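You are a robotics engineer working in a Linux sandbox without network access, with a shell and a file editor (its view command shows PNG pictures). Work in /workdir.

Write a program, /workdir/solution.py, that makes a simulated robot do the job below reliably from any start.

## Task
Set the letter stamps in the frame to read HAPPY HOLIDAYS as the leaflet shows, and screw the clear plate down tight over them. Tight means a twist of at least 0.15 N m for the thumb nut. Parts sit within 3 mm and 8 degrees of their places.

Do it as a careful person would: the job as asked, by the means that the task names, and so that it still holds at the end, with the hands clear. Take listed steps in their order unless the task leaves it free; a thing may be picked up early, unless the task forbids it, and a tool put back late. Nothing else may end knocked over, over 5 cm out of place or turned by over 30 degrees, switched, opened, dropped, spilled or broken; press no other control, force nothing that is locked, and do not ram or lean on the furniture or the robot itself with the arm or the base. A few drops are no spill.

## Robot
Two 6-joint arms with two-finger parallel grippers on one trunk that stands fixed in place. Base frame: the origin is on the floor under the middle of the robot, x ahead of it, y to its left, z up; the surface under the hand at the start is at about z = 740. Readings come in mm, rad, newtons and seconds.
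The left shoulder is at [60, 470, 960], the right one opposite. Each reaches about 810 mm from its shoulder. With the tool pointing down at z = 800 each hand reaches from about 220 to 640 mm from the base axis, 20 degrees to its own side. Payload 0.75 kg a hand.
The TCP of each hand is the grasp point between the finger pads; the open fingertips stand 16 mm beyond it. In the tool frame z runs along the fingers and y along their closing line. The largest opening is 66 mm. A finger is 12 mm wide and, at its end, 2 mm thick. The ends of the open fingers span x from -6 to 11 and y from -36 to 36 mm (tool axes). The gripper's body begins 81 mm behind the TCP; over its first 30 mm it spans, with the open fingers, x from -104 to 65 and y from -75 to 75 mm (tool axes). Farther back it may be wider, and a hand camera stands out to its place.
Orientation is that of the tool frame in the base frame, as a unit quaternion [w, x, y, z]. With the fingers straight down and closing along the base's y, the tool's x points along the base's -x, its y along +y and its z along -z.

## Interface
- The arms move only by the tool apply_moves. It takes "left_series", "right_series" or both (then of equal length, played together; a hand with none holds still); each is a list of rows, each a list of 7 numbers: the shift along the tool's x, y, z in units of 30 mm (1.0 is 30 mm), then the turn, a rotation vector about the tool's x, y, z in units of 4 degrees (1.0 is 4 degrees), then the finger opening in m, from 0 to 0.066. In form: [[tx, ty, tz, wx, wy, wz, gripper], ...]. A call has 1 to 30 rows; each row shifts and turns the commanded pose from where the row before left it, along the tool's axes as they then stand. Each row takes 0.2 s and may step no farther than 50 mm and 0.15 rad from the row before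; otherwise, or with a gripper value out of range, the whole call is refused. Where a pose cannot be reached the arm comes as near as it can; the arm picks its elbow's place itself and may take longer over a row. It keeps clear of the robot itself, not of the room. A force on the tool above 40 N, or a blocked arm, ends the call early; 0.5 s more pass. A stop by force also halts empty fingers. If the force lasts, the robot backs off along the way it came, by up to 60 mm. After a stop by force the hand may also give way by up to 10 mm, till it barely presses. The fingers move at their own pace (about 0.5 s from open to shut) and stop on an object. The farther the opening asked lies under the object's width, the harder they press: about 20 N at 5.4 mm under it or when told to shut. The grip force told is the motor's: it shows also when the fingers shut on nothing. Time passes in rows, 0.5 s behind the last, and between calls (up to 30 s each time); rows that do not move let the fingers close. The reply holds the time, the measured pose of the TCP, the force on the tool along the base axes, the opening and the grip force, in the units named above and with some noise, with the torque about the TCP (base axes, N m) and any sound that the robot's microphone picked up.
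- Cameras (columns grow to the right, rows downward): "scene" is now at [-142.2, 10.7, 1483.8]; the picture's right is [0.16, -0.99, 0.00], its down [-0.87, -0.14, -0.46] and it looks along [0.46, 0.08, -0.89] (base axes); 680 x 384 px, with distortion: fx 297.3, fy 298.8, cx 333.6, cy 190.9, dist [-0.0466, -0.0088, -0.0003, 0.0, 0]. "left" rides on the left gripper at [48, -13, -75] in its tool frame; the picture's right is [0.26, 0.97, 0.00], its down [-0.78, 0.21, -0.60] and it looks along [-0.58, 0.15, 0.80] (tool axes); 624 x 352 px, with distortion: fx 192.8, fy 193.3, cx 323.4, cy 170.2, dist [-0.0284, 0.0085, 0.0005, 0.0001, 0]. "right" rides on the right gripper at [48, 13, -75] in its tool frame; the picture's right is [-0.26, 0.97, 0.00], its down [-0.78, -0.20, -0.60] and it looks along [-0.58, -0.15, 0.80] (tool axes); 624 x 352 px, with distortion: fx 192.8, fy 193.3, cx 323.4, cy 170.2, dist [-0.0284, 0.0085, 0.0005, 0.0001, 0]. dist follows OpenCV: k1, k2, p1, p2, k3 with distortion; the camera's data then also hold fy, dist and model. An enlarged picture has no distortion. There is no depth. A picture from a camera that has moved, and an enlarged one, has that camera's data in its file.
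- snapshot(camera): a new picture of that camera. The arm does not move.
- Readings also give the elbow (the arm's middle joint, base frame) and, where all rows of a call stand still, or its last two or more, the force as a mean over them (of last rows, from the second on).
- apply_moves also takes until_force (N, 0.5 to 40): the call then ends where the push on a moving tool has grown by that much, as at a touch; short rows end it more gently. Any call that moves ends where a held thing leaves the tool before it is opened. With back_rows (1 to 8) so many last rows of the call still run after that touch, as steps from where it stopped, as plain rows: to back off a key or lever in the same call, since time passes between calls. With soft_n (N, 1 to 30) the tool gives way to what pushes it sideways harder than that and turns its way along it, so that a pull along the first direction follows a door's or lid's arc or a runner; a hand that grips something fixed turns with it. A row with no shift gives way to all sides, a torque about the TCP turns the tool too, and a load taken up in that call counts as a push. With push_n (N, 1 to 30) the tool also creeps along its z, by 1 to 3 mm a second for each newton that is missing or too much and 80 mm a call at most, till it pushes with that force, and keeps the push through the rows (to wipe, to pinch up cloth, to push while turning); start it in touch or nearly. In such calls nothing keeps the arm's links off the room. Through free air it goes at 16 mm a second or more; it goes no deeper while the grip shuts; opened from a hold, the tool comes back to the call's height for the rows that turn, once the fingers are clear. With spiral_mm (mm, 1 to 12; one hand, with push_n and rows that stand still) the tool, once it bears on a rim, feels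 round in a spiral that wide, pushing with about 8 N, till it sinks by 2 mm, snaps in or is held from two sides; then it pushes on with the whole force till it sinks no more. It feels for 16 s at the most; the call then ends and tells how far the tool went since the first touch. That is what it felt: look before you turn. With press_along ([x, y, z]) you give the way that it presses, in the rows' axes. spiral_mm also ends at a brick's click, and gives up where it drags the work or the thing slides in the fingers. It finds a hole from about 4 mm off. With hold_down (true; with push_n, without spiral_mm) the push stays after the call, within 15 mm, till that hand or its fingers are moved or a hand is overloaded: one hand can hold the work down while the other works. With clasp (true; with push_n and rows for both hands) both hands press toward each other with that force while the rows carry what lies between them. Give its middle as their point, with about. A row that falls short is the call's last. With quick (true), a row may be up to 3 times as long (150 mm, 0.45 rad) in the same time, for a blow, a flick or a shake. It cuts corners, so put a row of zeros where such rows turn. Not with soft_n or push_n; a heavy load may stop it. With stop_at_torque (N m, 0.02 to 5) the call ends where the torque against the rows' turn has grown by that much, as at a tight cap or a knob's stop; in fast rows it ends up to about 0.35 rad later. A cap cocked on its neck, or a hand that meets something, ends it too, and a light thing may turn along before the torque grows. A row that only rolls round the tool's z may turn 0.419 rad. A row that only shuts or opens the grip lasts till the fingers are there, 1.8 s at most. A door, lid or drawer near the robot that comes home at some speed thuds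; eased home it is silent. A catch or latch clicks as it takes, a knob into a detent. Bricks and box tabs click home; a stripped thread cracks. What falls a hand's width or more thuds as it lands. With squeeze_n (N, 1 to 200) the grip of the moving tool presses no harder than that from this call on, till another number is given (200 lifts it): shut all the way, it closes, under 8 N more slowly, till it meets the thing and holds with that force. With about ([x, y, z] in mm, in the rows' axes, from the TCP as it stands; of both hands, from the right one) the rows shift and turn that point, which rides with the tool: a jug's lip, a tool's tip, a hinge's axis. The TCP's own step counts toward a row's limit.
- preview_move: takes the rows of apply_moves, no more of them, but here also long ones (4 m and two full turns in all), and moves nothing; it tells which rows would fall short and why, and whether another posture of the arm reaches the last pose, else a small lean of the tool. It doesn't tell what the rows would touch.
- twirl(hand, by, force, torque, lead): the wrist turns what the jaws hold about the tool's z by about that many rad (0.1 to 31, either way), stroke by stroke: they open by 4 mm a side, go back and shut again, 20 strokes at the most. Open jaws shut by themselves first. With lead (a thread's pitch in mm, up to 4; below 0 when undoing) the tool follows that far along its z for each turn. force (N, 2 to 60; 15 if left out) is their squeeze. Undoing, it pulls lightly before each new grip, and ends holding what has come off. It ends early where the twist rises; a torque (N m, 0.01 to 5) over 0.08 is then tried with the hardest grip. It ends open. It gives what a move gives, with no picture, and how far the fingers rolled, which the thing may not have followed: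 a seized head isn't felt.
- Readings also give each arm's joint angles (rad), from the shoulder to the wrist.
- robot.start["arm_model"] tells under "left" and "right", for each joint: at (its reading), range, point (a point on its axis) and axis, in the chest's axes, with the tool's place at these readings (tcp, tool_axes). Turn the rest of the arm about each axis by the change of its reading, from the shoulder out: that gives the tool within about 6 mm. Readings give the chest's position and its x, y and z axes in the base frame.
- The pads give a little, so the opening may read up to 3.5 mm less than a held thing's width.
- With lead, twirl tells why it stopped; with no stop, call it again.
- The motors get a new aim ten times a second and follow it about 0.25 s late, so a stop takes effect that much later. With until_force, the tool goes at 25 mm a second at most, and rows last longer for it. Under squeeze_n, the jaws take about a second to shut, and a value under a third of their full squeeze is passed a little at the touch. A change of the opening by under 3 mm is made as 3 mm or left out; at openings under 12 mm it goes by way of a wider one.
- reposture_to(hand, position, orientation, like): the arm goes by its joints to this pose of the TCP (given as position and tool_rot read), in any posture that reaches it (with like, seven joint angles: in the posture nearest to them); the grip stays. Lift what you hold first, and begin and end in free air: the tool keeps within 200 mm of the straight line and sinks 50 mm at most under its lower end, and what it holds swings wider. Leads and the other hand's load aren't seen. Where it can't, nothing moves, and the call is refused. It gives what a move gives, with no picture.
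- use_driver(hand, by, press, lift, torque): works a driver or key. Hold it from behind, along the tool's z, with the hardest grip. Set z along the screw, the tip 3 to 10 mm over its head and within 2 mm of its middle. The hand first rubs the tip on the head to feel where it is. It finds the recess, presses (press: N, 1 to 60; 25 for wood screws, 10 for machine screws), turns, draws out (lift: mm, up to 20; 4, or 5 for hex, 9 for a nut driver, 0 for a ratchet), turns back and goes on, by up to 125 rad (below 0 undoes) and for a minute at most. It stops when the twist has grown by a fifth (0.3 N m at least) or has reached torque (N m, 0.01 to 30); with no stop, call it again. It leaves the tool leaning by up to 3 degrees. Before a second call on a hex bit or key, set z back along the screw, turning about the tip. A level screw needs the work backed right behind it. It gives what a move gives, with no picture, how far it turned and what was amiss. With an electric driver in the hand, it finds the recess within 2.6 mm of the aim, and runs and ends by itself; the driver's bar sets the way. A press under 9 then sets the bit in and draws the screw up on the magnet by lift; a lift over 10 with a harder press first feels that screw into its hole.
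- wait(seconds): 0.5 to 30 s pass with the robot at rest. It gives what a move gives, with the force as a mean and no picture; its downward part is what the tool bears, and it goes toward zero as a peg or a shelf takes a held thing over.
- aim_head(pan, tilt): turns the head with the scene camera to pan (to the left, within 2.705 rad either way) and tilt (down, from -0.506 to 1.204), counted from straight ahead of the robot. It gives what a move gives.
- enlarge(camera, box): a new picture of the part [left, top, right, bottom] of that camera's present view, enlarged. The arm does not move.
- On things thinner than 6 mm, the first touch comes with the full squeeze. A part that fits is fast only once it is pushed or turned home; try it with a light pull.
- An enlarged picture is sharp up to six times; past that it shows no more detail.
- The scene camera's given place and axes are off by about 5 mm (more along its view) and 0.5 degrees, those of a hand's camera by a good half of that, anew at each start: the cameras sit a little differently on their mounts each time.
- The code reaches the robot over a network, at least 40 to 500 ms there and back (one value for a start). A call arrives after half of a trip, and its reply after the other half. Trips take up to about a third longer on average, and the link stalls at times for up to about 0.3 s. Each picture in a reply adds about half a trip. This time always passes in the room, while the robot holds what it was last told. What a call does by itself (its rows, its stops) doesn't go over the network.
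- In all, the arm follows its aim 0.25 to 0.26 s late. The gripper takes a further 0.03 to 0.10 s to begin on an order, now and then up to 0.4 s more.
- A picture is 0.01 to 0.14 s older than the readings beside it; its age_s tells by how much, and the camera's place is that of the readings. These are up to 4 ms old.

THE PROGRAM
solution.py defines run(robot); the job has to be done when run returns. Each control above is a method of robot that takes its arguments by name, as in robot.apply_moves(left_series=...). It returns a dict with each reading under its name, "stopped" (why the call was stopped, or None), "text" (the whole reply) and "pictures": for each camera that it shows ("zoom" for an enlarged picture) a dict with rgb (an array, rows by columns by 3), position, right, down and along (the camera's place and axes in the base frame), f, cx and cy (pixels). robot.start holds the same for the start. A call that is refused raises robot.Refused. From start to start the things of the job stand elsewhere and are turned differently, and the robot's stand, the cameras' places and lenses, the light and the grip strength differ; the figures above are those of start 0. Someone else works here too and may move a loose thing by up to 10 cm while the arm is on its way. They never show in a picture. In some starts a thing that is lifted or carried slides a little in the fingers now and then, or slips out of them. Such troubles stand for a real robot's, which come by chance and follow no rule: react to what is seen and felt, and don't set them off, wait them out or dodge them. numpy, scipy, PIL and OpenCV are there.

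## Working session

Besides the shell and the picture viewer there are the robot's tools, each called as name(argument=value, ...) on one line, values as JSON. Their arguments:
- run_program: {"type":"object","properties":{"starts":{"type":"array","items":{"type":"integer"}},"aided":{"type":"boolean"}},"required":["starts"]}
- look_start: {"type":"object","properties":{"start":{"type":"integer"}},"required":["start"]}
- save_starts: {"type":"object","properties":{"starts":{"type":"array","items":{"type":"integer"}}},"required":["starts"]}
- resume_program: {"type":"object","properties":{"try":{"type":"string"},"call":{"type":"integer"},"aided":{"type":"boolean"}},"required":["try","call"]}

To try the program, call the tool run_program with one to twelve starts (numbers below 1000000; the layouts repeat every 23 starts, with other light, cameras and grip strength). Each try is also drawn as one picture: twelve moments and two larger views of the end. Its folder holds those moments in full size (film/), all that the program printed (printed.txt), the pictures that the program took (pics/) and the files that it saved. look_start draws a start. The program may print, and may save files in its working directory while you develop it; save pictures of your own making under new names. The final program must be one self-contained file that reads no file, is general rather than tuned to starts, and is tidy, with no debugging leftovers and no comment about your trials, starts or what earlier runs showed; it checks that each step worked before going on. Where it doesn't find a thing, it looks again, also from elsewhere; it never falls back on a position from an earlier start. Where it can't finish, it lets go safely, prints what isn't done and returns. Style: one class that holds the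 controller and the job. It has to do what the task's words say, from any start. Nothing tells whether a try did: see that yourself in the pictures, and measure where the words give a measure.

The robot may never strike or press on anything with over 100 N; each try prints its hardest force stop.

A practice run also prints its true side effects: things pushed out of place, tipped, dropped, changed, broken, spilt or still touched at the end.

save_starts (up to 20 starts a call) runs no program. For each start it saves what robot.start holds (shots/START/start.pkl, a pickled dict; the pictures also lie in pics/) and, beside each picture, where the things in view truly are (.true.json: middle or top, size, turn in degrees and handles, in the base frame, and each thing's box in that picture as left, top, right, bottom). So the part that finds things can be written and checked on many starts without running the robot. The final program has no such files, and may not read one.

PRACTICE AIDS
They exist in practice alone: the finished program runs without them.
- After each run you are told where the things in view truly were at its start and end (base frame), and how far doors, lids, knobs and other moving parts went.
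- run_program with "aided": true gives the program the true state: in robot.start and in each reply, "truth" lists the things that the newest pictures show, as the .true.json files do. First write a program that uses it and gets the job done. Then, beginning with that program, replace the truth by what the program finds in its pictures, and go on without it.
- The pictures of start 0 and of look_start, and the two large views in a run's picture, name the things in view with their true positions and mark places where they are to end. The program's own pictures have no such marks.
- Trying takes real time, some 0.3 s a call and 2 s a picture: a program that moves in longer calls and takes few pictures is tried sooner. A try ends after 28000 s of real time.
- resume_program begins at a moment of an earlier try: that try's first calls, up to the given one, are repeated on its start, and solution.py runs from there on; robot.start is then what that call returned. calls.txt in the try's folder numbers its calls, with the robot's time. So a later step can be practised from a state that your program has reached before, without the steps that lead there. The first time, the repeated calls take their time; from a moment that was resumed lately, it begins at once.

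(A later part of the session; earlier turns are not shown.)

```bash
cd /workdir && cat dev/src/00_head.py dev/src/10_class.py
```

```text
"""Set letter stamps to HAPPY HOLIDAYS in their frame and screw the clear plate down over them.

Lengths are in mm and angles in rad; a pose is a 4 x 4 matrix in the base frame.
"""
from types import SimpleNamespace as Bag

import cv2
import numpy as np
from numpy.linalg import inv, norm
from scipy.optimize import least_squares
from scipy.spatial import ConvexHull
from scipy.spatial.transform import Rotation

DEG = np.pi / 180
TABLE, TABLE_SIDE = 740.0, 690.0

# Head colour (log red/green, log yellow/blue, brightness against the table), ink (1 white, -1 black)
# and outline (tenths of a mm) of each letter.
LETTERS = {
    "H": ((-0.40, 0.11, 0.5), 1, "-46,54 -46,-54 -23,-54 -23,-8 23,-8 23,-54 46,-54 46,54 23,54 23,11 -23,11 -23,54"),
    "A": ((1.00, 0.42, 0.5), 1, "-13,54 -52,-54 -29,-54 -20,-27 20,-27 29,-54 52,-54 13,54 | 0,36 15,-9 -15,-9"),
    "P": ((0.40, 0.07, 0.8), -1, "-43,54 -43,-54 -21,-54 -21,-16 15,-15 29,-9 38,0 43,12 43,27 38,40 26,50 10,54"
                                 " | -21,36 3,37 16,33 22,22 19,8 7,1 -21,1"),
    "Y": ((0.36, 0.42, 0.45), 1, "-48,54 -11,-10 -11,-54 11,-54 11,-10 48,54 25,54 0,9 -25,54"),
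    "O": ((0.58, 0.75, 0.7), 1, "0,55 24,51 42,38 51,20 54,0 51,-20 42,-38 24,-51 0,-55 -24,-51 -42,-38 -51,-20 -54,0"
                                " -51,20 -42,38 -24,51 | 0,37 17,32 27,21 31,0 27,-21 17,-32 0,-37 -17,-32 -27,-21"
                                " -31,0 -27,21 -17,32"),
    "L": ((0.34, -0.30, 0.7), 1, "-40,54 -40,-54 40,-54 40,-36 -17,-36 -17,54"),
    "I": ((0.24, 0.98, 0.8), -1, "-11,54 -11,-54 11,-54 11,54"),
    "D": ((-0.17, -0.42, 0.6), 1, "-47,54 -47,-54 4,-54 30,-44 42,-28 48,-4 45,20 37,36 24,47 5,54"
                                  " | -25,36 -3,36 16,27 25,6 23,-15 14,-29 -3,-36 -25,-36"),
    "S": ((-0.37, -0.14, 0.8), -1, "-22,51 -36,42 -41,23 -34,5 18,-12 24,-23 16,-36 -6,-38 -19,-34 -25,-23 -45,-26"
                                   " -35,-45 -16,-53 10,-54 30,-49 42,-37 45,-20 35,0 -14,15 -21,27 -1,39 15,35 21,26"
                                   " 42,29 32,47 4,55"),
}
POCKETS = [(letter, (i - (len(word) - 1) / 2) * 21.0, y)
           for word, y in (("HAPPY", 20.0), ("HOLIDAYS", -20.0)) for i, letter in enumerate(word)]
STUDS = (-100.0, 100.0)

# Joints from the waist to the wrist's roll: the range that is used, and how far their readings are off as a rule.
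JOINT_LOW = np.array([-2.0, -2.9, 0.24, -1.7, 0.16, -2.95])
JOINT_HIGH = np.array([2.0, -0.175, 2.8, 1.7, 2.1, 2.95])
JOINT_ERROR = np.array([0.8, 0.5, 0.6, 2.5, 1.5, 0.8]) * DEG

# How far a fitted pose may stray from its guess, as shifts and turns in the base axes.
LEVEL = np.array([10, 10, 0.3, 0.001, 0.001, 0.2])
FLAT = np.array([10, 10, 4, 0.004, 0.004, 0.2])
RESTING = np.array([10, 10, 5, 0.05, 0.05, 0.2])
FREE = np.array([10, 10, 10, 0.1, 0.1, 0.2])

# The map of heights: its corner, its cell, and the robot's stand on it.
MAP_CORNER, MAP_CELL, MAP_SHAPE = np.array([0.0, -900.0]), 1.5, (700, 1200)
STAND_FRONT, STAND_TOP = 190.0, 845.0

# Where the frame is worked on, in reach of both hands from straight above, and where parts are set down on their way.
WORK_PLACE = np.array([340.0, 45.0])
STOP_PLACES = np.array([(250, 0), (420, 70), (420, 0), (340, 260), (340, -200)])
ASIDE_PLACES = np.array([(300, 330), (300, -280)])
HOVER = 35.0
STEEPEST = 56 * DEG
REGRASP_COST = 5.0


def shift(x=0.0, y=0.0, z=0.0):
    x, y, z = np.broadcast_arrays(x, y, z)
    pose = np.tile(np.eye(4), x.shape + (1, 1))
    pose[..., 0, 3], pose[..., 1, 3], pose[..., 2, 3] = x, y, z
    return pose


def turn(axis, angle):
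    i, j = {"x": (1, 2), "y": (2, 0), "z": (0, 1)}[axis]
    pose = np.tile(np.eye(4), np.shape(angle) + (1, 1))
    pose[..., i, i] = pose[..., j, j] = np.cos(angle)
    pose[..., j, i], pose[..., i, j] = np.sin(angle), -np.sin(angle)
    return pose


def from_vector(vector):
    """The pose of a shift and a rotation vector."""
    pose = shift(*vector[:3])
    pose[:3, :3] = Rotation.from_rotvec(vector[3:]).as_matrix()
    return pose


def to_vector(pose):
    return np.concatenate([pose[..., :3, 3], Rotation.from_matrix(pose[..., :3, :3]).as_rotvec()], -1)


def apply(pose, points):
    return np.asarray(points, float) @ np.swapaxes(pose[..., :3, :3], -1, -2) + pose[..., None, :3, 3]


def heading(pose):
    return np.arctan2(pose[..., 1, 0], pose[..., 0, 0])


def apart(a, b):
    """The distance and the angle between two poses."""
    vector = to_vector(inv(a) @ b)
    return norm(vector[..., :3], axis=-1), norm(vector[..., 3:], axis=-1)


def wrap(angle, period=2 * np.pi):
    return (angle + period / 2) % period - period / 2


def ring(radius, z, x=0.0, corners=16):
    angles = np.arange(corners) * 2 * np.pi / corners
    return np.c_[x + radius * np.cos(angles), radius * np.sin(angles), np.full(corners, z)]


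def oblong(length, width, z, x=0.0, y=0.0, cut=0.0):
    corners = [(1, 1), (-1, 1), (-1, -1), (1, -1)]
    cuts = [[(0, cut), (cut, 0)][::a * b] if cut else [(0, 0)] for a, b in corners]
    return np.array([(x + a * (length / 2 - u), y + b * (width / 2 - v), z)
                     for (a, b), pairs in zip(corners, cuts) for u, v in pairs])


def solid(*rings, crease=0.5):
    """A convex body. Edges flatter than the crease (a cosine) show only on its silhouette."""
    points = np.vstack(rings)
    hull = ConvexHull(points)
    normals = hull.equations[:, :3]
    edges = [(*points[np.delete(hull.simplices[i], k)], normals[i], normals[j], normals[i] @ normals[j] < crease)
             for i, neighbours in enumerate(hull.neighbors) for k, j in enumerate(neighbours)
             if i < j and normals[i] @ normals[j] < 0.9999]
    triangles = points[hull.simplices]
    areas = norm(np.cross(triangles[:, 1] - triangles[:, 0], triangles[:, 2] - triangles[:, 0]), axis=1)
    mixes = np.array([(4, 1, 1), (1, 4, 1), (1, 1, 4), (3, 3, 1), (3, 1, 3), (1, 3, 3)])
    skin = (mixes / mixes.sum(1, keepdims=True) @ triangles[areas > 0.2 * areas.max()]).reshape(-1, 3)
    return Bag(points=points, planes=np.unique(hull.equations.round(5), axis=0), edges=edges, skin=skin)


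def block(length, width, low, high, x=0.0, y=0.0, cut=0.0, bevel=0.0):
    levels = [(low, bevel), (low + bevel, 0), (high - bevel, 0), (high, bevel)] if bevel else [(low, 0), (high, 0)]
    return solid(*[oblong(length - 2 * inset, width - 2 * inset, z, x, y, cut) for z, inset in levels])


def shape(solids, marks, spacing, **traits):
    """Bodies and the outlines marked on them, with all their edges sampled for matching against pictures."""
    edges = [edge for body in solids for edge in body.edges]
    for mark in marks:
        normal = np.cross(mark - mark.mean(0), np.roll(mark, -1, 0) - mark.mean(0)).sum(0)
        normal *= np.sign(normal[2]) / norm(normal)
        edges += [(a, b, normal, normal, True) for a, b in zip(mark, np.roll(mark, -1, 0))]
    samples = []
    for a, b, left, right, sharp in edges:
        length = norm(b - a)
        count = int(length / spacing + 0.6)
        samples += [(a + (b - a) * (k + 0.7) / (count + 0.4), (b - a) / length, left, right, sharp)
                    for k in range(count)]
    points, tangents, left, right, sharp = map(np.array, zip(*samples))
    bulk = traits.pop("bulk", solids + traits.pop("clear", []))
    corners = np.vstack([body.points for body in bulk])
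    return Bag(solids=solids, bulk=bulk, corners=corners, radius=norm(corners, axis=1).max(), points=points,
               tangents=tangents, left=left, right=right, sharp=sharp, **{"colour": None, "glyph": None, **traits})


class StampSetter:
    """The controller of both arms, and the job."""

    def __init__(self, robot):
        self.robot = robot
        self.reply = robot.start
        self.arms = [self.make_arm("left", 1), self.make_arm("right", -1)]
        self.frame, self.rack, self.tray, self.leaflet, self.plate = map(self.make_thing, (
            self.frame_model(), self.rack_model(), self.tray_model(), self.leaflet_model(), self.plate_model()))
        self.stamps = [self.make_thing(self.stamp_model(letter)) for letter, _, _ in POCKETS]
        self.nuts = [self.make_thing(model) for model in [self.nut_model()] * len(STUDS)]
        self.parts = [self.plate] + self.stamps + self.nuts
        self.fixtures = [self.frame, self.rack, self.tray, self.leaflet]
        self.things = self.fixtures + self.parts
        self.head = self.head_error = np.eye(4)

    @staticmethod
    def make_thing(model):
        """pose is None while the thing is not found; seat is its pose in the frame once it is set there."""
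        return Bag(model=model, pose=None, seat=None, votes=np.zeros(4))

    def make_arm(self, name, side):
        start = self.robot.start
        chain = start["arm_model"][name]
        shoulder, elbow, wrist = (np.array(chain["point"][i]) for i in (1, 3, 5))
        arm = Bag(name=name, side=side, shoulder=shift(*shoulder + start["chest position"]), offsets=np.zeros(6),
                  links=(norm(elbow - shoulder), norm(wrist - elbow), norm(chain["tcp"] - wrist)),
                  drag=np.zeros((2, 6)), gap=66.0, held=None, grip=None, parked=False)
        arm.joints = arm.command = self.inverse(arm, self.reading(arm))
        arm.mount = arm.told_mount = inv(self.reading(arm)) @ self.camera_pose(start["pictures"][name])
        return arm

    @staticmethod
    def check(condition, trouble):
        if not condition:
            raise RuntimeError(trouble)

    # ---------------------------------------------------------------- the arms

    def reading(self, arm):
        pose = shift(*self.reply[arm.name + "_position"])
        pose[:3, :3] = Rotation.from_quat(np.roll(self.reply[arm.name + "_tool_rot"], -1)).as_matrix()
        return pose

    @staticmethod
    def forward(arm, joints):
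        waist, lift, elbow, twist, pitch, roll = np.moveaxis(joints, -1, 0)
        upper, fore, hand = arm.links
        return (arm.shoulder @ turn("z", waist) @ turn("y", lift) @ shift(upper) @ turn("y", elbow) @ shift(fore)
                @ turn("x", twist) @ turn("y", pitch) @ turn("x", roll) @ shift(hand) @ turn("y", np.pi / 2))

    @staticmethod
    def inverse(arm, pose):
        """The joints for a tool pose, elbow up. Out of reach, the elbow comes out straight."""
        upper, fore, hand = arm.links
        pose = inv(arm.shoulder) @ pose @ turn("y", -np.pi / 2)
        wrist = pose[..., :3, 3] - hand * pose[..., :3, 0]
        span = norm(wrist, axis=-1)
        waist = np.arctan2(wrist[..., 1], wrist[..., 0])
        elbow = np.arccos(np.clip((span ** 2 - upper ** 2 - fore ** 2) / (2 * upper * fore), -1, 1))
        lift = -np.arcsin(wrist[..., 2] / span) - np.arctan2(fore * np.sin(elbow), upper + fore * np.cos(elbow))
        rest = turn("y", -lift - elbow) @ turn("z", -waist) @ pose
        return np.stack([waist, lift, elbow, np.arctan2(rest[..., 1, 0], -rest[..., 2, 0]),
                         np.arccos(np.clip(rest[..., 0, 0], -1, 1)), np.arctan2(rest[..., 0, 1], rest[..., 0, 2])], -1)

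    def tool(self, arm, joints=None):
        """Where the tool truly is, at the present joint readings or at others."""
        return self.forward(arm, (arm.joints if joints is None else joints) + arm.offsets)

    def solve(self, arm, pose):
        """The joint readings that truly bring the tool to a pose."""
        return self.inverse(arm, pose) - arm.offsets

    @staticmethod
    def within(joints, grace=0.0):
        return ((joints > JOINT_LOW - grace) & (joints < JOINT_HIGH + grace)).all(-1)

    def take_reply(self, reply):
        self.reply = reply
        for arm in self.arms:
            arm.joints = self.inverse(arm, self.reading(arm))
            if arm.held and self.gap(arm) < arm.held.model.width - 6:
                arm.held.pose = arm.held = None
            elif arm.held:
                arm.held.pose = self.tool(arm) @ arm.grip

    def gap(self, arm):
        return self.reply[arm.name + "_finger_gap"]

    def friction(self, arm, joints):
        """How far each joint's command has to lead it to slide it backward, and forward."""
        lever = norm((self.forward(arm, joints) @ [0, 0, -110, 1] - arm.shoulder[:, 3])[..., :2], axis=-1)[..., None]
        middle = lever * [0, -4e-5, 0, 0, 0, 0] + [0, 0, -0.002, 0, 0, 0]
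        half = lever * [0, 2e-5, 0, 0, 0, 0] + [0.003, 0.010, 0.010, 0.006, 0.005, 0.004]
        return middle - half + arm.drag[0], middle + half + arm.drag[1]

    def anchor(self, arm):
        """Make the robot's commanded pose a known one that holds the arm where it is."""
        arm.command = arm.joints + sum(self.friction(arm, arm.joints)) / 2
        pose = self.forward(arm, arm.command)
        self.take_reply(self.robot.reposture_to(
            hand=arm.name, position=pose[:3, 3].tolist(), like=list(self.reply[arm.name + "_joint angles"]),
            orientation=np.roll(Rotation.from_matrix(pose[:3, :3]).as_quat(), 1).tolist()))

    def send(self, arm, commands):
        """Play joint commands as rows."""
        poses = [self.forward(arm, arm.command)]
        for a, b in zip([arm.command, *commands], commands):
            distance, angle = apart(self.forward(arm, a), self.forward(arm, b))
            count = int(max(distance / 42, angle / 0.13)) + 1
            poses += list(self.forward(arm, np.linspace(a, b, count + 1)[1:]))
        steps = to_vector(inv(poses[:-1]) @ np.array(poses[1:])) / np.repeat([30, 4 * DEG], 3)
        rows = np.c_[steps, np.full(len(steps), arm.gap / 1000)].tolist()
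        arm.command, arm.parked, held = commands[-1], False, arm.held
        for first in range(0, len(rows), 30):
            self.take_reply(self.robot.apply_moves(**{arm.name + "_series": rows[first:first + 30]}))
            trouble = "it slipped out of the fingers" if arm.held is not held else self.reply["stopped"]
            if trouble:
                self.anchor(arm)
            self.check(not trouble, trouble)

    def drive(self, arm, path, free=True):
        """Follow joint waypoints, leading each joint by its friction. A move through free air teaches the friction."""
        path = np.clip(np.atleast_2d(path), JOINT_LOW - 0.06, JOINT_HIGH + [0.06, 0.015, 0.06, 0.06, 0.06, 0.06])
        ways = np.clip(np.diff([arm.joints, *path], axis=0) / 0.0004, -1, 1)
        backward, onward = self.friction(arm, path)
        resting = path + (onward + backward) / 2
        leading = resting + ways * (onward - backward) / 2
        self.send(arm, [*leading, leading[-1], resting[-1]])
        miss = path[-1] - arm.joints
        if free and abs(miss).max() < 0.03:
            arm.drag += 0.35 * np.clip(miss, -0.008, 0.008) * [ways[-1] == -1, ways[-1] == 1]

    def glide(self, arm, pose, step=8.0, free=True):
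        """Take the tool straight to a pose, in steps of this length."""
        here = self.tool(arm)
        change = to_vector(inv(here) @ pose)
        count = int(max(norm(change[:3]) / step, norm(change[3:]) / (step / 100))) + 1
        poses = np.array([here @ from_vector(change * k / count) for k in range(1, count + 1)])
        self.drive(arm, self.solve(arm, poses), free)

    def settle(self, arm, pose, across, twist=0.8 * DEG):
        """Correct the tool in free air, with the least turn of the joints, till it stands at a pose or nearly."""
        tolerance = np.array([across, across, 2.5 * across, 0.8 * DEG, 0.8 * DEG, twist])
        for _ in range(6):
            tools = self.tool(arm, arm.joints + 1e-4 * np.eye(7, 6, -1))
            misses = np.c_[(pose - tools)[:, :3] @ [0, 0, 25, 1], to_vector(pose @ inv(tools))[:, 3:]] / tolerance
            if max(norm(misses[0, :3]), norm(misses[0, 3:])) < 1:
                break
            slopes = (misses[0] - misses[1:]) / 1e-4
            self.drive(arm, arm.joints + np.linalg.solve(slopes @ slopes.T + np.eye(6) / 0.02 ** 2, slopes @ misses[0]))

    def set_gap(self, arm, gap):
        """Open or shut the fingers. Returns the gap that they reach."""
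        arm.gap = gap
        self.send(arm, [arm.command])
        return self.gap(arm)

    def travel(self, arm, pose):
        """Go to a pose over everything in the way, with the other arm out of the way."""
        for other in self.arms:
            if other is not arm:
                self.park(other)
        self.swing(arm, pose)

    def swing(self, arm, pose):
        goal = self.solve(arm, pose)
        count = int(max(abs(goal - arm.joints) / [0.06, 0.06, 0.08, 0.1, 0.1, 0.11])) + 2
        poses = self.tool(arm, np.linspace(arm.joints, goal, count))
        ground = self.ground(arm.held)
        room = self.headroom(ground.wide, poses, self.hand_points(arm.gap))
        if arm.held:
            room = np.minimum(room, self.headroom(ground.wide, poses @ arm.grip, arm.held.model.corners))
        rise = 18 - room.min()
        if rise > 4 and apart(poses[0], pose)[0] > 15:
            slope = shift(z=np.linspace(0, min(rise, 150), int(rise / 15) + 2)[:, None])
            poses = np.vstack([slope[1:, 0] @ poses[0], slope[-1] @ poses[1:], slope[-2::-1, 0] @ pose])
        else:
            poses = poses[1:]
        self.drive(arm, self.solve(arm, poses))

    def park(self, arm):
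        """Take the hand aside, out of the head camera's view and out of the other arm's way."""
        if not arm.parked:
            pose = shift(150, 700 * arm.side, 1030) @ turn("z", arm.side * np.pi / 4) @ turn("y", np.pi)
            self.swing(arm, pose)
            arm.parked = True

    # ---------------------------------------------------------------- room to move in

    @staticmethod
    def cells(points):
        return np.clip(np.round((points[..., :2] - MAP_CORNER) / MAP_CELL).astype(int), 0, np.array(MAP_SHAPE) - 1)

    def heights(self, things):
        """A map of how high these things and the robot's stand rise."""
        heights = np.full(MAP_SHAPE, TABLE, np.float32)
        heights[:int(STAND_FRONT / MAP_CELL)] = STAND_TOP
        bodies = [apply(thing.pose, body.points) for thing in things if thing.pose is not None for body in thing.model.bulk]
        for points in sorted(bodies, key=lambda points: points[:, 2].max()):
            cv2.fillConvexPoly(heights, cv2.convexHull(np.int32(self.cells(points)[:, ::-1])), points[:, 2].max())
        return heights

    def ground(self, but=None):
        """The heights of all things but one and what is set in it, grown by a tight and by a wide margin."""
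        heights = self.heights([thing for thing in self.things
                                if thing is not but and (but is not self.frame or thing.seat is None)])
        return Bag(heights=heights, tight=cv2.dilate(heights, np.ones((3, 3))),
                   wide=cv2.dilate(heights, cv2.getStructuringElement(cv2.MORPH_ELLIPSE, (13, 13))))

    def headroom(self, heights, poses, points):
        """For each pose, how far the lowest of these points on it stays above a map of heights."""
        world = apply(poses, points)
        cells = self.cells(world)
        return (world[..., 2] - heights[cells[..., 0], cells[..., 1]]).min(-1)

    @staticmethod
    def finger_points(gap):
        back = np.array([0, 3, 6, 10, 15, 22, 30, 40, 52, 66, 82])[:, None, None]
        tips = np.array([(-1.6, 1.6, 16.5), (3.2, 1.6, 16.7), (8.1, 1.6, 16.9), (-1.6, 0, 16.5), (8.1, 0, 16.9)])
        slopes = np.array([(-0.37, 0.44, -1), (-0.1, 0.44, -1), (0.19, 0.44, -1), (-0.37, 0.1, -1), (0.19, 0.1, -1)])
        points = (tips + back * slopes).reshape(-1, 3) + np.multiply.outer(gap, [[0, 0.5, 0]])
        return np.concatenate([points, points * [1, -1, 1]], -2)

    @staticmethod
    def body_points():
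        return np.array([(x, y, z) for x in np.linspace(-104, 65, 9) for y in np.linspace(-75, 75, 9)
                         for z in (-81, -111, -150) if z == -81 or x in (-104, 65)])

    def hand_points(self, gap):
        return np.vstack([self.finger_points(gap), self.body_points()])
```

```bash
cd /workdir && cat dev/src/20_models.py dev/src/30_vision.py
```

```text
    # ---------------------------------------------------------------- what the things look like
    # grain: finest detail worth matching; halo: margin it hides around itself; rests: how it can lie on a level top;
    # period: turn after which it looks the same; sides: turn and width of each way to close on it; width: the least of those.

    @staticmethod
    def stamp_model(letter):
        colour, ink, outline = LETTERS[letter]
        marks = [np.array([[*map(float, point.split(",")), 70] for point in part.split()]) / 10
                 for part in outline.split("|")]
        glyph = np.zeros((280, 280), np.uint8)
        cv2.fillPoly(glyph, [np.int32(mark[:, :2] * 20 + 140) for mark in marks], 1)
        glyph = cv2.resize(cv2.GaussianBlur(ink * glyph.astype(float), (0, 0), 5), (40, 40), interpolation=cv2.INTER_AREA)
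        solids = [block(17.6, 17.6, -7.5, 7, bevel=0.5, cut=0.4),
                  solid(oblong(14, 14, -7), oblong(14, 14, -19), oblong(12, 12, -21)), block(11, 11, -23, -21)]
        quarters = turn("z", np.arange(4) * np.pi / 2)
        rests = [shift(z=23), shift(z=7) @ turn("x", np.pi), *(shift(z=9) @ turn("y", np.pi / 2) @ quarters)]
        return shape(solids, marks, 1.3, name=f"stamp {letter}", grain=0.7, halo=1.0, colour=colour, glyph=glyph,
                     rests=rests, period=np.pi if letter in "IO" else 2 * np.pi, width=18.0,
                     sides=[(k * np.pi / 4, 24.7 if k % 2 else 18.0) for k in range(8)])

    @staticmethod
    def nut_model():
        wheel = solid(*[ring(radius, z, corners=12) for radius, z in ((12.7, -4.7), (13, -4.4), (13, 3.8), (12, 4.8))],
                      crease=0.8)
        flats = (np.arange(12) + 0.5) * np.pi / 6
        rests = [shift(z=9.2), shift(z=4.8) @ turn("x", np.pi), shift(z=12.6) @ turn("y", np.pi / 2) @ turn("z", flats[0])]
        return shape([wheel, solid(ring(8.5, -9.2), ring(8.5, -4.7))], [ring(3.3, 4.8, corners=12)], 1.4,
                     name="thumb nut", grain=0.7, halo=1.0, colour=(0.28, 0.88, 0.7), rests=rests, period=np.pi / 6,
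                     sides=[(flat, 25.1) for flat in flats], width=25.1)

    @staticmethod
    def plate_model():
        marks = [oblong(226, 66, -13, cut=3.5)] + [ring(4.1, -13, x, corners=10) for x in STUDS]
        return shape([block(89, 15.6, -13, 9, bevel=1.5, cut=1.5)], marks, 3.0, name="clear plate", grain=1.2, halo=1.0,
                     clear=[block(226, 66, -18, -13)], colour=(0.42, 0.38, 0.4), rests=[shift(z=18)], period=np.pi,
                     sides=[(0, 16.0), (np.pi, 16.0)], width=16.0)

    @staticmethod
    def frame_model():
        posts = [solid(ring(radius, low, x), ring(radius, high, x))
                 for x in STUDS for radius, low, high in ((8, 0, 14), (3, 14, 30.5))]
        pockets = [oblong(14.8, 14.8, 0, x, y) for _, x, y in POCKETS]
        return shape([block(230, 90, -12, 0, cut=3.5)] + posts, pockets, 3.0, name="frame", grain=1.2, halo=0.0,
                     rests=[shift(z=17.5)], period=2 * np.pi)

    @staticmethod
    def rack_model():
        holes = [oblong(15, 15, 0, x, y) for x in (-72, -24, 24, 72) for y in (-50, 0, 50)]
        return shape([block(196, 156, -16.5, 0), block(200.5, 162, -23, -16.5)], holes, 5.0, name="rack", grain=2.0, halo=0.0,
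                     rests=[shift(z=25)], period=np.pi)

    @staticmethod
    def tray_model():
        rails = [block(10, 90, 0, 11.5, x, 33) for x in (-65, 65)]
        pegs = [block(5, 5, 0, 8, x, -55) for x in (0, 60)]
        return shape([block(220, 160, -7, 0), block(31, 31, 0, 16, -57, -54)] + rails + pegs,
                     [oblong(15, 15, 16, -57, -54)], 5.0, name="tray", grain=2.0, halo=0.0, rests=[shift(z=8)],
                     period=2 * np.pi)

    @staticmethod
    def leaflet_model():
        lean = turn("x", 60 * DEG)
        strips = [solid(apply(lean, block(424, 20, -3, 0, y=y).points), crease=-1) for y in range(10, 300, 20)]
        panels = [apply(lean, oblong(100, 125, 0, x, 69)) for x in (-150, -50, 50, 150)]
        return shape([solid(apply(lean, block(424, 297, -3, 0, y=148.5).points))], panels, 6.0, name="leaflet", grain=2.5,
                     halo=0.0, bulk=strips, rests=[shift(z=2)], period=2 * np.pi)

    @staticmethod
    def finger_model(gap):
        """Both fingers in the tool frame, at this opening."""
        fingers = []
        for side in (-1, 1):
            tips = np.array([(-1.5, -0.12, 16.35), (8.15, 0.08, 16.9), (-1.5, 1.43, 16.35), (8.15, 1.63, 16.9)])
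            slopes = np.array([(-0.373, 0.103, -1), (0.183, 0.103, -1), (-0.373, 0.439, -1), (0.193, 0.439, -1)])
            fingers.append(solid((np.vstack([tips, tips + 65 * slopes]) + [0, gap / 2, 0]) * [1, side, 1]))
        return shape(fingers, [], 1.2, grain=0.7, halo=1.0)

    # ---------------------------------------------------------------- pictures

    @staticmethod
    def camera_pose(picture):
        pose = shift(*picture["position"])
        pose[:3, :3] = Rotation.from_matrix(np.array([picture[axis] for axis in ("right", "down", "along")]).T).as_matrix()
        return pose

    def zoom(self, camera, pose, points):
        """An enlarged picture that takes in these points, from a camera at this pose."""
        lens = self.robot.start["pictures"][camera]
        size = np.array(lens["rgb"].shape[1::-1])
        local = apply(inv(pose), points)
        rays = np.clip(local[:, :2] / np.maximum(local[:, 2:], 10), -1.8, 1.8)
        rays *= 1 + lens.get("dist", [0])[0] * (rays ** 2).sum(1, keepdims=True)
        pixels = np.clip(rays * lens["f"] + [lens["cx"], lens["cy"]], 0, size)
        half = size * np.clip((np.ptp(pixels, axis=0) / size).max(), 1 / 6, 1) / 2
        middle = np.clip((pixels.min(0) + pixels.max(0)) / 2, half, size - half)
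        box = np.round(np.r_[middle - half, middle + half]).astype(int).tolist()
        return self.robot.enlarge(camera=camera, box=box)["pictures"]["zoom"]

    def hand_view(self, arm, points, margin):
        """What a hand's camera sees of these points and so far around them."""
        spread = (points[:, None] + margin * np.vstack([np.eye(3), -np.eye(3)])).reshape(-1, 3)
        picture = self.zoom(arm.name, self.tool(arm) @ arm.mount, spread)
        arm.joints = self.inverse(arm, self.camera_pose(picture) @ inv(arm.told_mount))
        if arm.held:
            arm.held.pose = self.tool(arm) @ arm.grip
        view = self.view_of(picture, self.tool(arm) @ arm.mount)
        view.fingers = [Bag(model=self.finger_model(self.gap(arm)), pose=self.tool(arm))]
        return view

    def overview(self):
        """The whole table in sharp tiles from the head camera, joined into one picture that looks straight down."""
        for arm in self.arms:
            self.park(arm)
        eye = self.head_error @ self.head
        pose = shift(*eye[:3, 3]) @ turn("z", -np.pi / 2) @ turn("x", np.pi)
        picture = {"f": 1.3 * (eye[2, 3] - TABLE), "cx": 1.3 * (720 - eye[1, 3]), "cy": 1.3 * (900 - eye[0, 3])}
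        for x, y in [(x, y) for x in (700, 330) for y in (-540, 540, -180, 180)]:
            tile = self.zoom("scene", eye, oblong(370 if x > 500 else 390, 380, TABLE, x + (15 if x > 500 else 20), y))
            if "rgb" not in picture:
                picture["rgb"] = np.full((930, 1870, 3), np.median(tile["rgb"], (0, 1)), np.uint8)
            lenses = [np.array([[p["f"], 0, p["cx"]], [0, p["f"], p["cy"]], [0, 0, 1]]) for p in (picture, tile)]
            warp = lenses[0] @ (inv(pose) @ self.head_error @ self.camera_pose(tile))[:3, :3] @ inv(lenses[1])
            cv2.warpPerspective(np.ascontiguousarray(tile["rgb"]), warp, (1870, 930), picture["rgb"], cv2.INTER_LINEAR,
                                cv2.BORDER_TRANSPARENT)
        return self.view_of(picture, pose)

    def view_of(self, picture, pose):
        """A picture without distortion, with its camera's pose and the channels that edges are sought in."""
        red, green, blue = cv2.split(np.log(cv2.GaussianBlur(picture["rgb"].astype(np.float32), (0, 0), 0.7) + 25))
        channels = cv2.merge([(red + green + blue) / 3, 1.6 * (red - green), 0.8 * (red + green) - 1.6 * blue])
        tones = self.tones(picture["rgb"][::6, ::6]).reshape(-1, 3)
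        pale = tones[(norm(tones[:, :2], axis=1) < 0.25) & (tones[:, 2] > 4.3)]
        white = np.median(pale, 0) if len(pale) > 50 else np.array([0, 0, 5.0])
        return Bag(rgb=picture["rgb"], channels=channels, white=white, pose=pose, fingers=[], f=picture["f"],
                   centre=np.array([picture["cx"], picture["cy"]]), size=np.array(picture["rgb"].shape[1::-1]))

    @staticmethod
    def tones(rgb):
        red, green, blue = np.moveaxis(np.log(rgb + np.float32(8)), -1, 0)
        return np.stack([red - green, (red + green) / 2 - blue, np.maximum(np.maximum(red, green), blue)], -1)

    def likeness(self, view, rgb, colour):
        """How well pixels agree with a colour, from 0 to 1, allowing for shade and glare."""
        tones, hue = self.tones(rgb) - view.white, np.array(colour[:2])
        depth = tones[..., :2] @ hue / (hue @ hue)
        aside = tones[..., :2] @ [hue[1], -hue[0]] / norm(hue) / (0.06 + 0.13 * norm(hue))
        faded = np.maximum(abs(depth - 1) - 0.3, 0) / 0.25
        shaded = np.maximum(abs(tones[..., 2] - np.log(colour[2])) - 0.55, 0) / 0.4
        return np.exp(-aside ** 2 - faded ** 2 - shaded ** 2)

    @staticmethod
    def project(view, points):
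        local = apply(inv(view.pose), points)
        return view.f * local[:, :2] / np.maximum(local[:, 2:], 1.0) + view.centre

    @staticmethod
    def cast(view, pixel, height):
        """Where the ray through a pixel meets a level plane."""
        ray = view.pose[:3, :3] @ np.r_[(pixel - view.centre) / view.f, 1.0]
        return view.pose[:3, 3] + ray * (height - view.pose[2, 3]) / min(ray[2], -1e-3)

    @staticmethod
    def sample(image, pixels):
        pixels = pixels.astype(np.float32)
        return cv2.remap(image, pixels[..., 0], pixels[..., 1], cv2.INTER_LINEAR, borderMode=cv2.BORDER_REPLICATE)

    @staticmethod
    def screened(points, eye, body, margin):
        """Which points a convex body, grown by the margin, hides from the eye."""
        start = points @ body.planes[:, :3].T + body.planes[:, 3] - margin
        slope = (eye - points) @ body.planes[:, :3].T
        crossing = -start / np.where(abs(slope) < 1e-9, 1e-9, slope)
        enter = np.where(slope < 0, crossing, 0.0).max(1)
        return np.maximum(enter, 0.0) < np.where(slope >= 0, crossing, 1.0).min(1)

    def in_sight(self, view, model, pose, points, others):
        """Which points of a thing lie in the picture, hidden neither by itself nor by the other things."""
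        eye = view.pose[:3, 3]
        world = apply(pose, points)
        pixels = self.project(view, world)
        seen = ((pixels > 4) & (pixels < view.size - 5)).all(1)
        for body in model.solids:
            seen &= ~self.screened(points, apply(inv(pose), eye)[0], body, -0.1)
        for other in others:
            back = inv(other.pose)
            for body in other.model.solids:
                seen &= ~self.screened(apply(back, world), apply(back, eye)[0], body, other.model.halo)
        return seen

    def outline(self, view, model, pose, others):
        """The visible edge samples of a thing: their places on it, their pixels and their normals in the picture."""
        rays = apply(inv(pose), view.pose[:3, 3]) - model.points
        left, right = (rays * model.left).sum(1) > 0, (rays * model.right).sum(1) > 0
        shown = np.flatnonzero((left ^ right) | (left & model.sharp))
        shown = shown[self.in_sight(view, model, pose, model.points[shown], others)]
        points = model.points[shown]
        pixels = self.project(view, apply(pose, points))
        along = self.project(view, apply(pose, points + 0.1 * model.tangents[shown])) - pixels
        return points, pixels, along[:, ::-1] * [1, -1] / (norm(along, axis=1, keepdims=True) + 1e-9)

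    def edge_offsets(self, view, pixels, normals, reach):
        """How far along each normal the picture has an edge, and whether it has one within reach."""
        steps = np.arange(-reach - 1.5, reach + 1.6, 0.5)
        lines = pixels[:, None] + normals[:, None] * steps[:, None]
        side = (normals[:, ::-1] * [1, -1])[:, None]
        profile = sum(self.sample(view.channels, lines + k * side) for k in (-1.5, 0, 1.5)) / 3
        slope, steps = norm(profile[:, 4:] - profile[:, :-4], axis=2), steps[2:-2]
        before, here, after = slope[:, :-2], slope[:, 1:-1], slope[:, 2:]
        merit = np.sqrt(here) * (1 - 0.6 * (steps[1:-1] / reach) ** 2) * ((here >= before) & (here > after))
        best = np.arange(len(pixels)), merit.argmax(1)
        fraction = (before[best] - after[best]) / np.minimum(before[best] - 2 * here[best] + after[best], -1e-9)
        return steps[1:-1][best[1]] + 0.25 * np.clip(fraction, -2, 2), (merit[best] > 0) & (here[best] > 0.035)

    def fit(self, view, model, pose, others, slack):
        """Refine a pose on the edges. Slack is how far it may stray, as shifts and turns in the base axes.

        Returns the pose and the share of its visible edges that the picture bears out.
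        """
        prior, support = pose, 0.0
        for reach_mm in np.array([2.5, 1.8, 1.2, 0.8, 0.5, 0.4]) * model.grain:
            points, pixels, normals = self.outline(view, model, pose, others)
            if len(points) < 12:
                return pose, 0.0
            world = apply(pose, points)
            scale = view.f / apply(inv(view.pose), world)[:, 2]
            reach = max(2.0, reach_mm * np.median(scale))
            misses, found = self.edge_offsets(view, pixels, normals, reach)
            slant = (normals * (pixels - view.centre)).sum(1) / view.f
            push = (np.c_[normals, -slant] * scale[:, None]) @ view.pose[:3, :3].T
            rows, misses = np.c_[push, np.cross(world - pose[:3, 3], push)][found], misses[found]
            strayed = np.r_[pose[:3, 3] - prior[:3, 3], to_vector(pose @ inv(prior))[3:]]
            step = np.zeros(6)
            for width in (0.6, 0.4, 0.3, 0.3):
                weights = 1 / (1 + ((misses - rows @ step) / (width * reach)) ** 2) ** 2 / (0.5 * reach) ** 2
                step = np.linalg.solve(rows.T * weights @ rows + np.diag(slack ** -2),
                                       rows.T * weights @ misses - strayed / slack ** 2)
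            pose = shift(*pose[:3, 3]) @ from_vector(step) @ shift(*-pose[:3, 3]) @ pose
            support = np.exp(-((misses - rows @ step) / (0.5 * reach)) ** 2).sum() / len(points)
        return pose, support

    def search(self, view, model, guesses, radius, others, coarse=1):
        """Slide guessed poses across the picture by up to the radius. Returns (merit, guess, shift), best first."""
        depth = apply(inv(view.pose), guesses[0][:3, 3])[0, 2]
        if depth < 20:
            return []
        grain = model.grain * coarse
        zoom, slide = depth / view.f / grain, int(radius / grain) + 1
        outlines = [[part[::coarse] for part in self.outline(view, model, guess, others)[1:]] for guess in guesses]
        pixels = np.vstack([pixels for pixels, _ in outlines]) * zoom
        if len(pixels) == 0:
            return []
        corner = np.floor(pixels.min(0)) - slide - 2
        size = (np.ceil(pixels.max(0)) - corner + slide + 3).astype(int)
        smooth = cv2.blur(view.channels, (int(0.5 / zoom) * 2 + 1,) * 2) if zoom < 0.5 else view.channels
        patch = cv2.warpAffine(smooth, np.c_[np.eye(2) * zoom, -corner], tuple(size), borderMode=cv2.BORDER_REPLICATE)
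        across, down = cv2.Sobel(patch, -1, 1, 0) / 4, cv2.Sobel(patch, -1, 0, 1) / 4
        power = (across ** 2 + down ** 2).sum(2) + 1e-9
        strength = power / (power + 0.1 ** 2)
        maps = []
        for angle in np.arange(8) * np.pi / 8:
            share = ((across * np.float32(np.cos(angle)) + down * np.float32(np.sin(angle))) ** 2).sum(2) / power
            response = strength * share ** 4
            maps.append((response + cv2.dilate(response, np.ones((3, 3)))) / 2)
        results = []
        for guess, (pixels, normals) in zip(guesses, outlines):
            if len(pixels) < 12:
                continue
            bins = np.round(np.arctan2(normals[:, 1], normals[:, 0]) * 8 / np.pi).astype(int) % 8
            merit = np.zeros((2 * slide + 1,) * 2, np.float32)
            for (u, v), k in zip(np.round(pixels * zoom - corner).astype(int), bins):
                merit += maps[k][v - slide:v + slide + 1, u - slide:u + slide + 1]
            v, u = np.unravel_index(merit.argmax(), merit.shape)
            moved = view.pose[:3, :2] @ (np.array([u, v]) - slide) * grain
            results.append((merit.max() / (len(pixels) + 8), guess, moved))
        return sorted(results, key=lambda result: -result[0])

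    def read_letter(self, view, model, pose, others):
        """How well the top face matches the letter in each quarter turn, and how much that counts. None if hidden."""
        steps = (np.arange(40) - 19.5) * 0.35
        face = np.stack([*np.meshgrid(steps, steps), np.full((40, 40), 7.0)], -1).reshape(-1, 3)
        eye = apply(inv(pose), view.pose[:3, 3])[0] - [0, 0, 7]
        seen = self.in_sight(view, model, pose, face, others)
        if eye[2] < 0.2 * norm(eye) or seen.mean() < 0.6:
            return None
        shade = self.sample(view.channels, self.project(view, apply(pose, face[seen]))[None])[0, :, 0]
        matches = [np.corrcoef(shade, np.rot90(model.glyph, -k).ravel()[seen])[0, 1] for k in range(4)]
        return np.nan_to_num(matches), min(view.f * eye[2] / (eye @ eye), 5.0) ** 2

    def match(self, view, model, guesses, radius, others, slack, coarse=1):
        """The best sighting near these guesses: its pose, a score from 0 to 1 and what its letter tells."""
        best = Bag(score=0.0)
        for _, guess, moved in self.search(view, model, guesses, radius, others, coarse)[:3]:
            if coarse > 1:
                near = shift(*moved) @ guess @ turn("z", np.linspace(-2, 2, 5) * DEG)
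                _, guess, moved = (self.search(view, model, near, 8, others) or [(0, guess, moved)])[0]
            ray = guess[:3, 3] + moved - view.pose[:3, 3]
            pose = shift(*moved - ray * (moved * ray @ slack[:3] ** -2) / (ray * ray @ slack[:3] ** -2)) @ guess
            pose, score = self.fit(view, model, pose, others, slack)
            votes = np.zeros(4)
            if model.colour and score > 0:
                skin = model.solids[0].skin
                skin = skin[self.in_sight(view, model, pose, skin, others)]
                rgb = self.sample(view.rgb, self.project(view, apply(pose, skin))[None]) if len(skin) else None
                score *= 0.0 if rgb is None else min(1.0, 0.2 + 1.6 * self.likeness(view, rgb, model.colour).mean())
            if model.glyph is not None and score > 0:
                matches, weight = self.read_letter(view, model, pose, others) or (np.full(4, 0.6), 0.0)
                score *= min(1.0, 0.4 + 0.75 * matches.max())
                votes = (matches - matches.max()) * weight
            if score > best.score:
                best = Bag(score=score, pose=pose, votes=votes)
        return best
```

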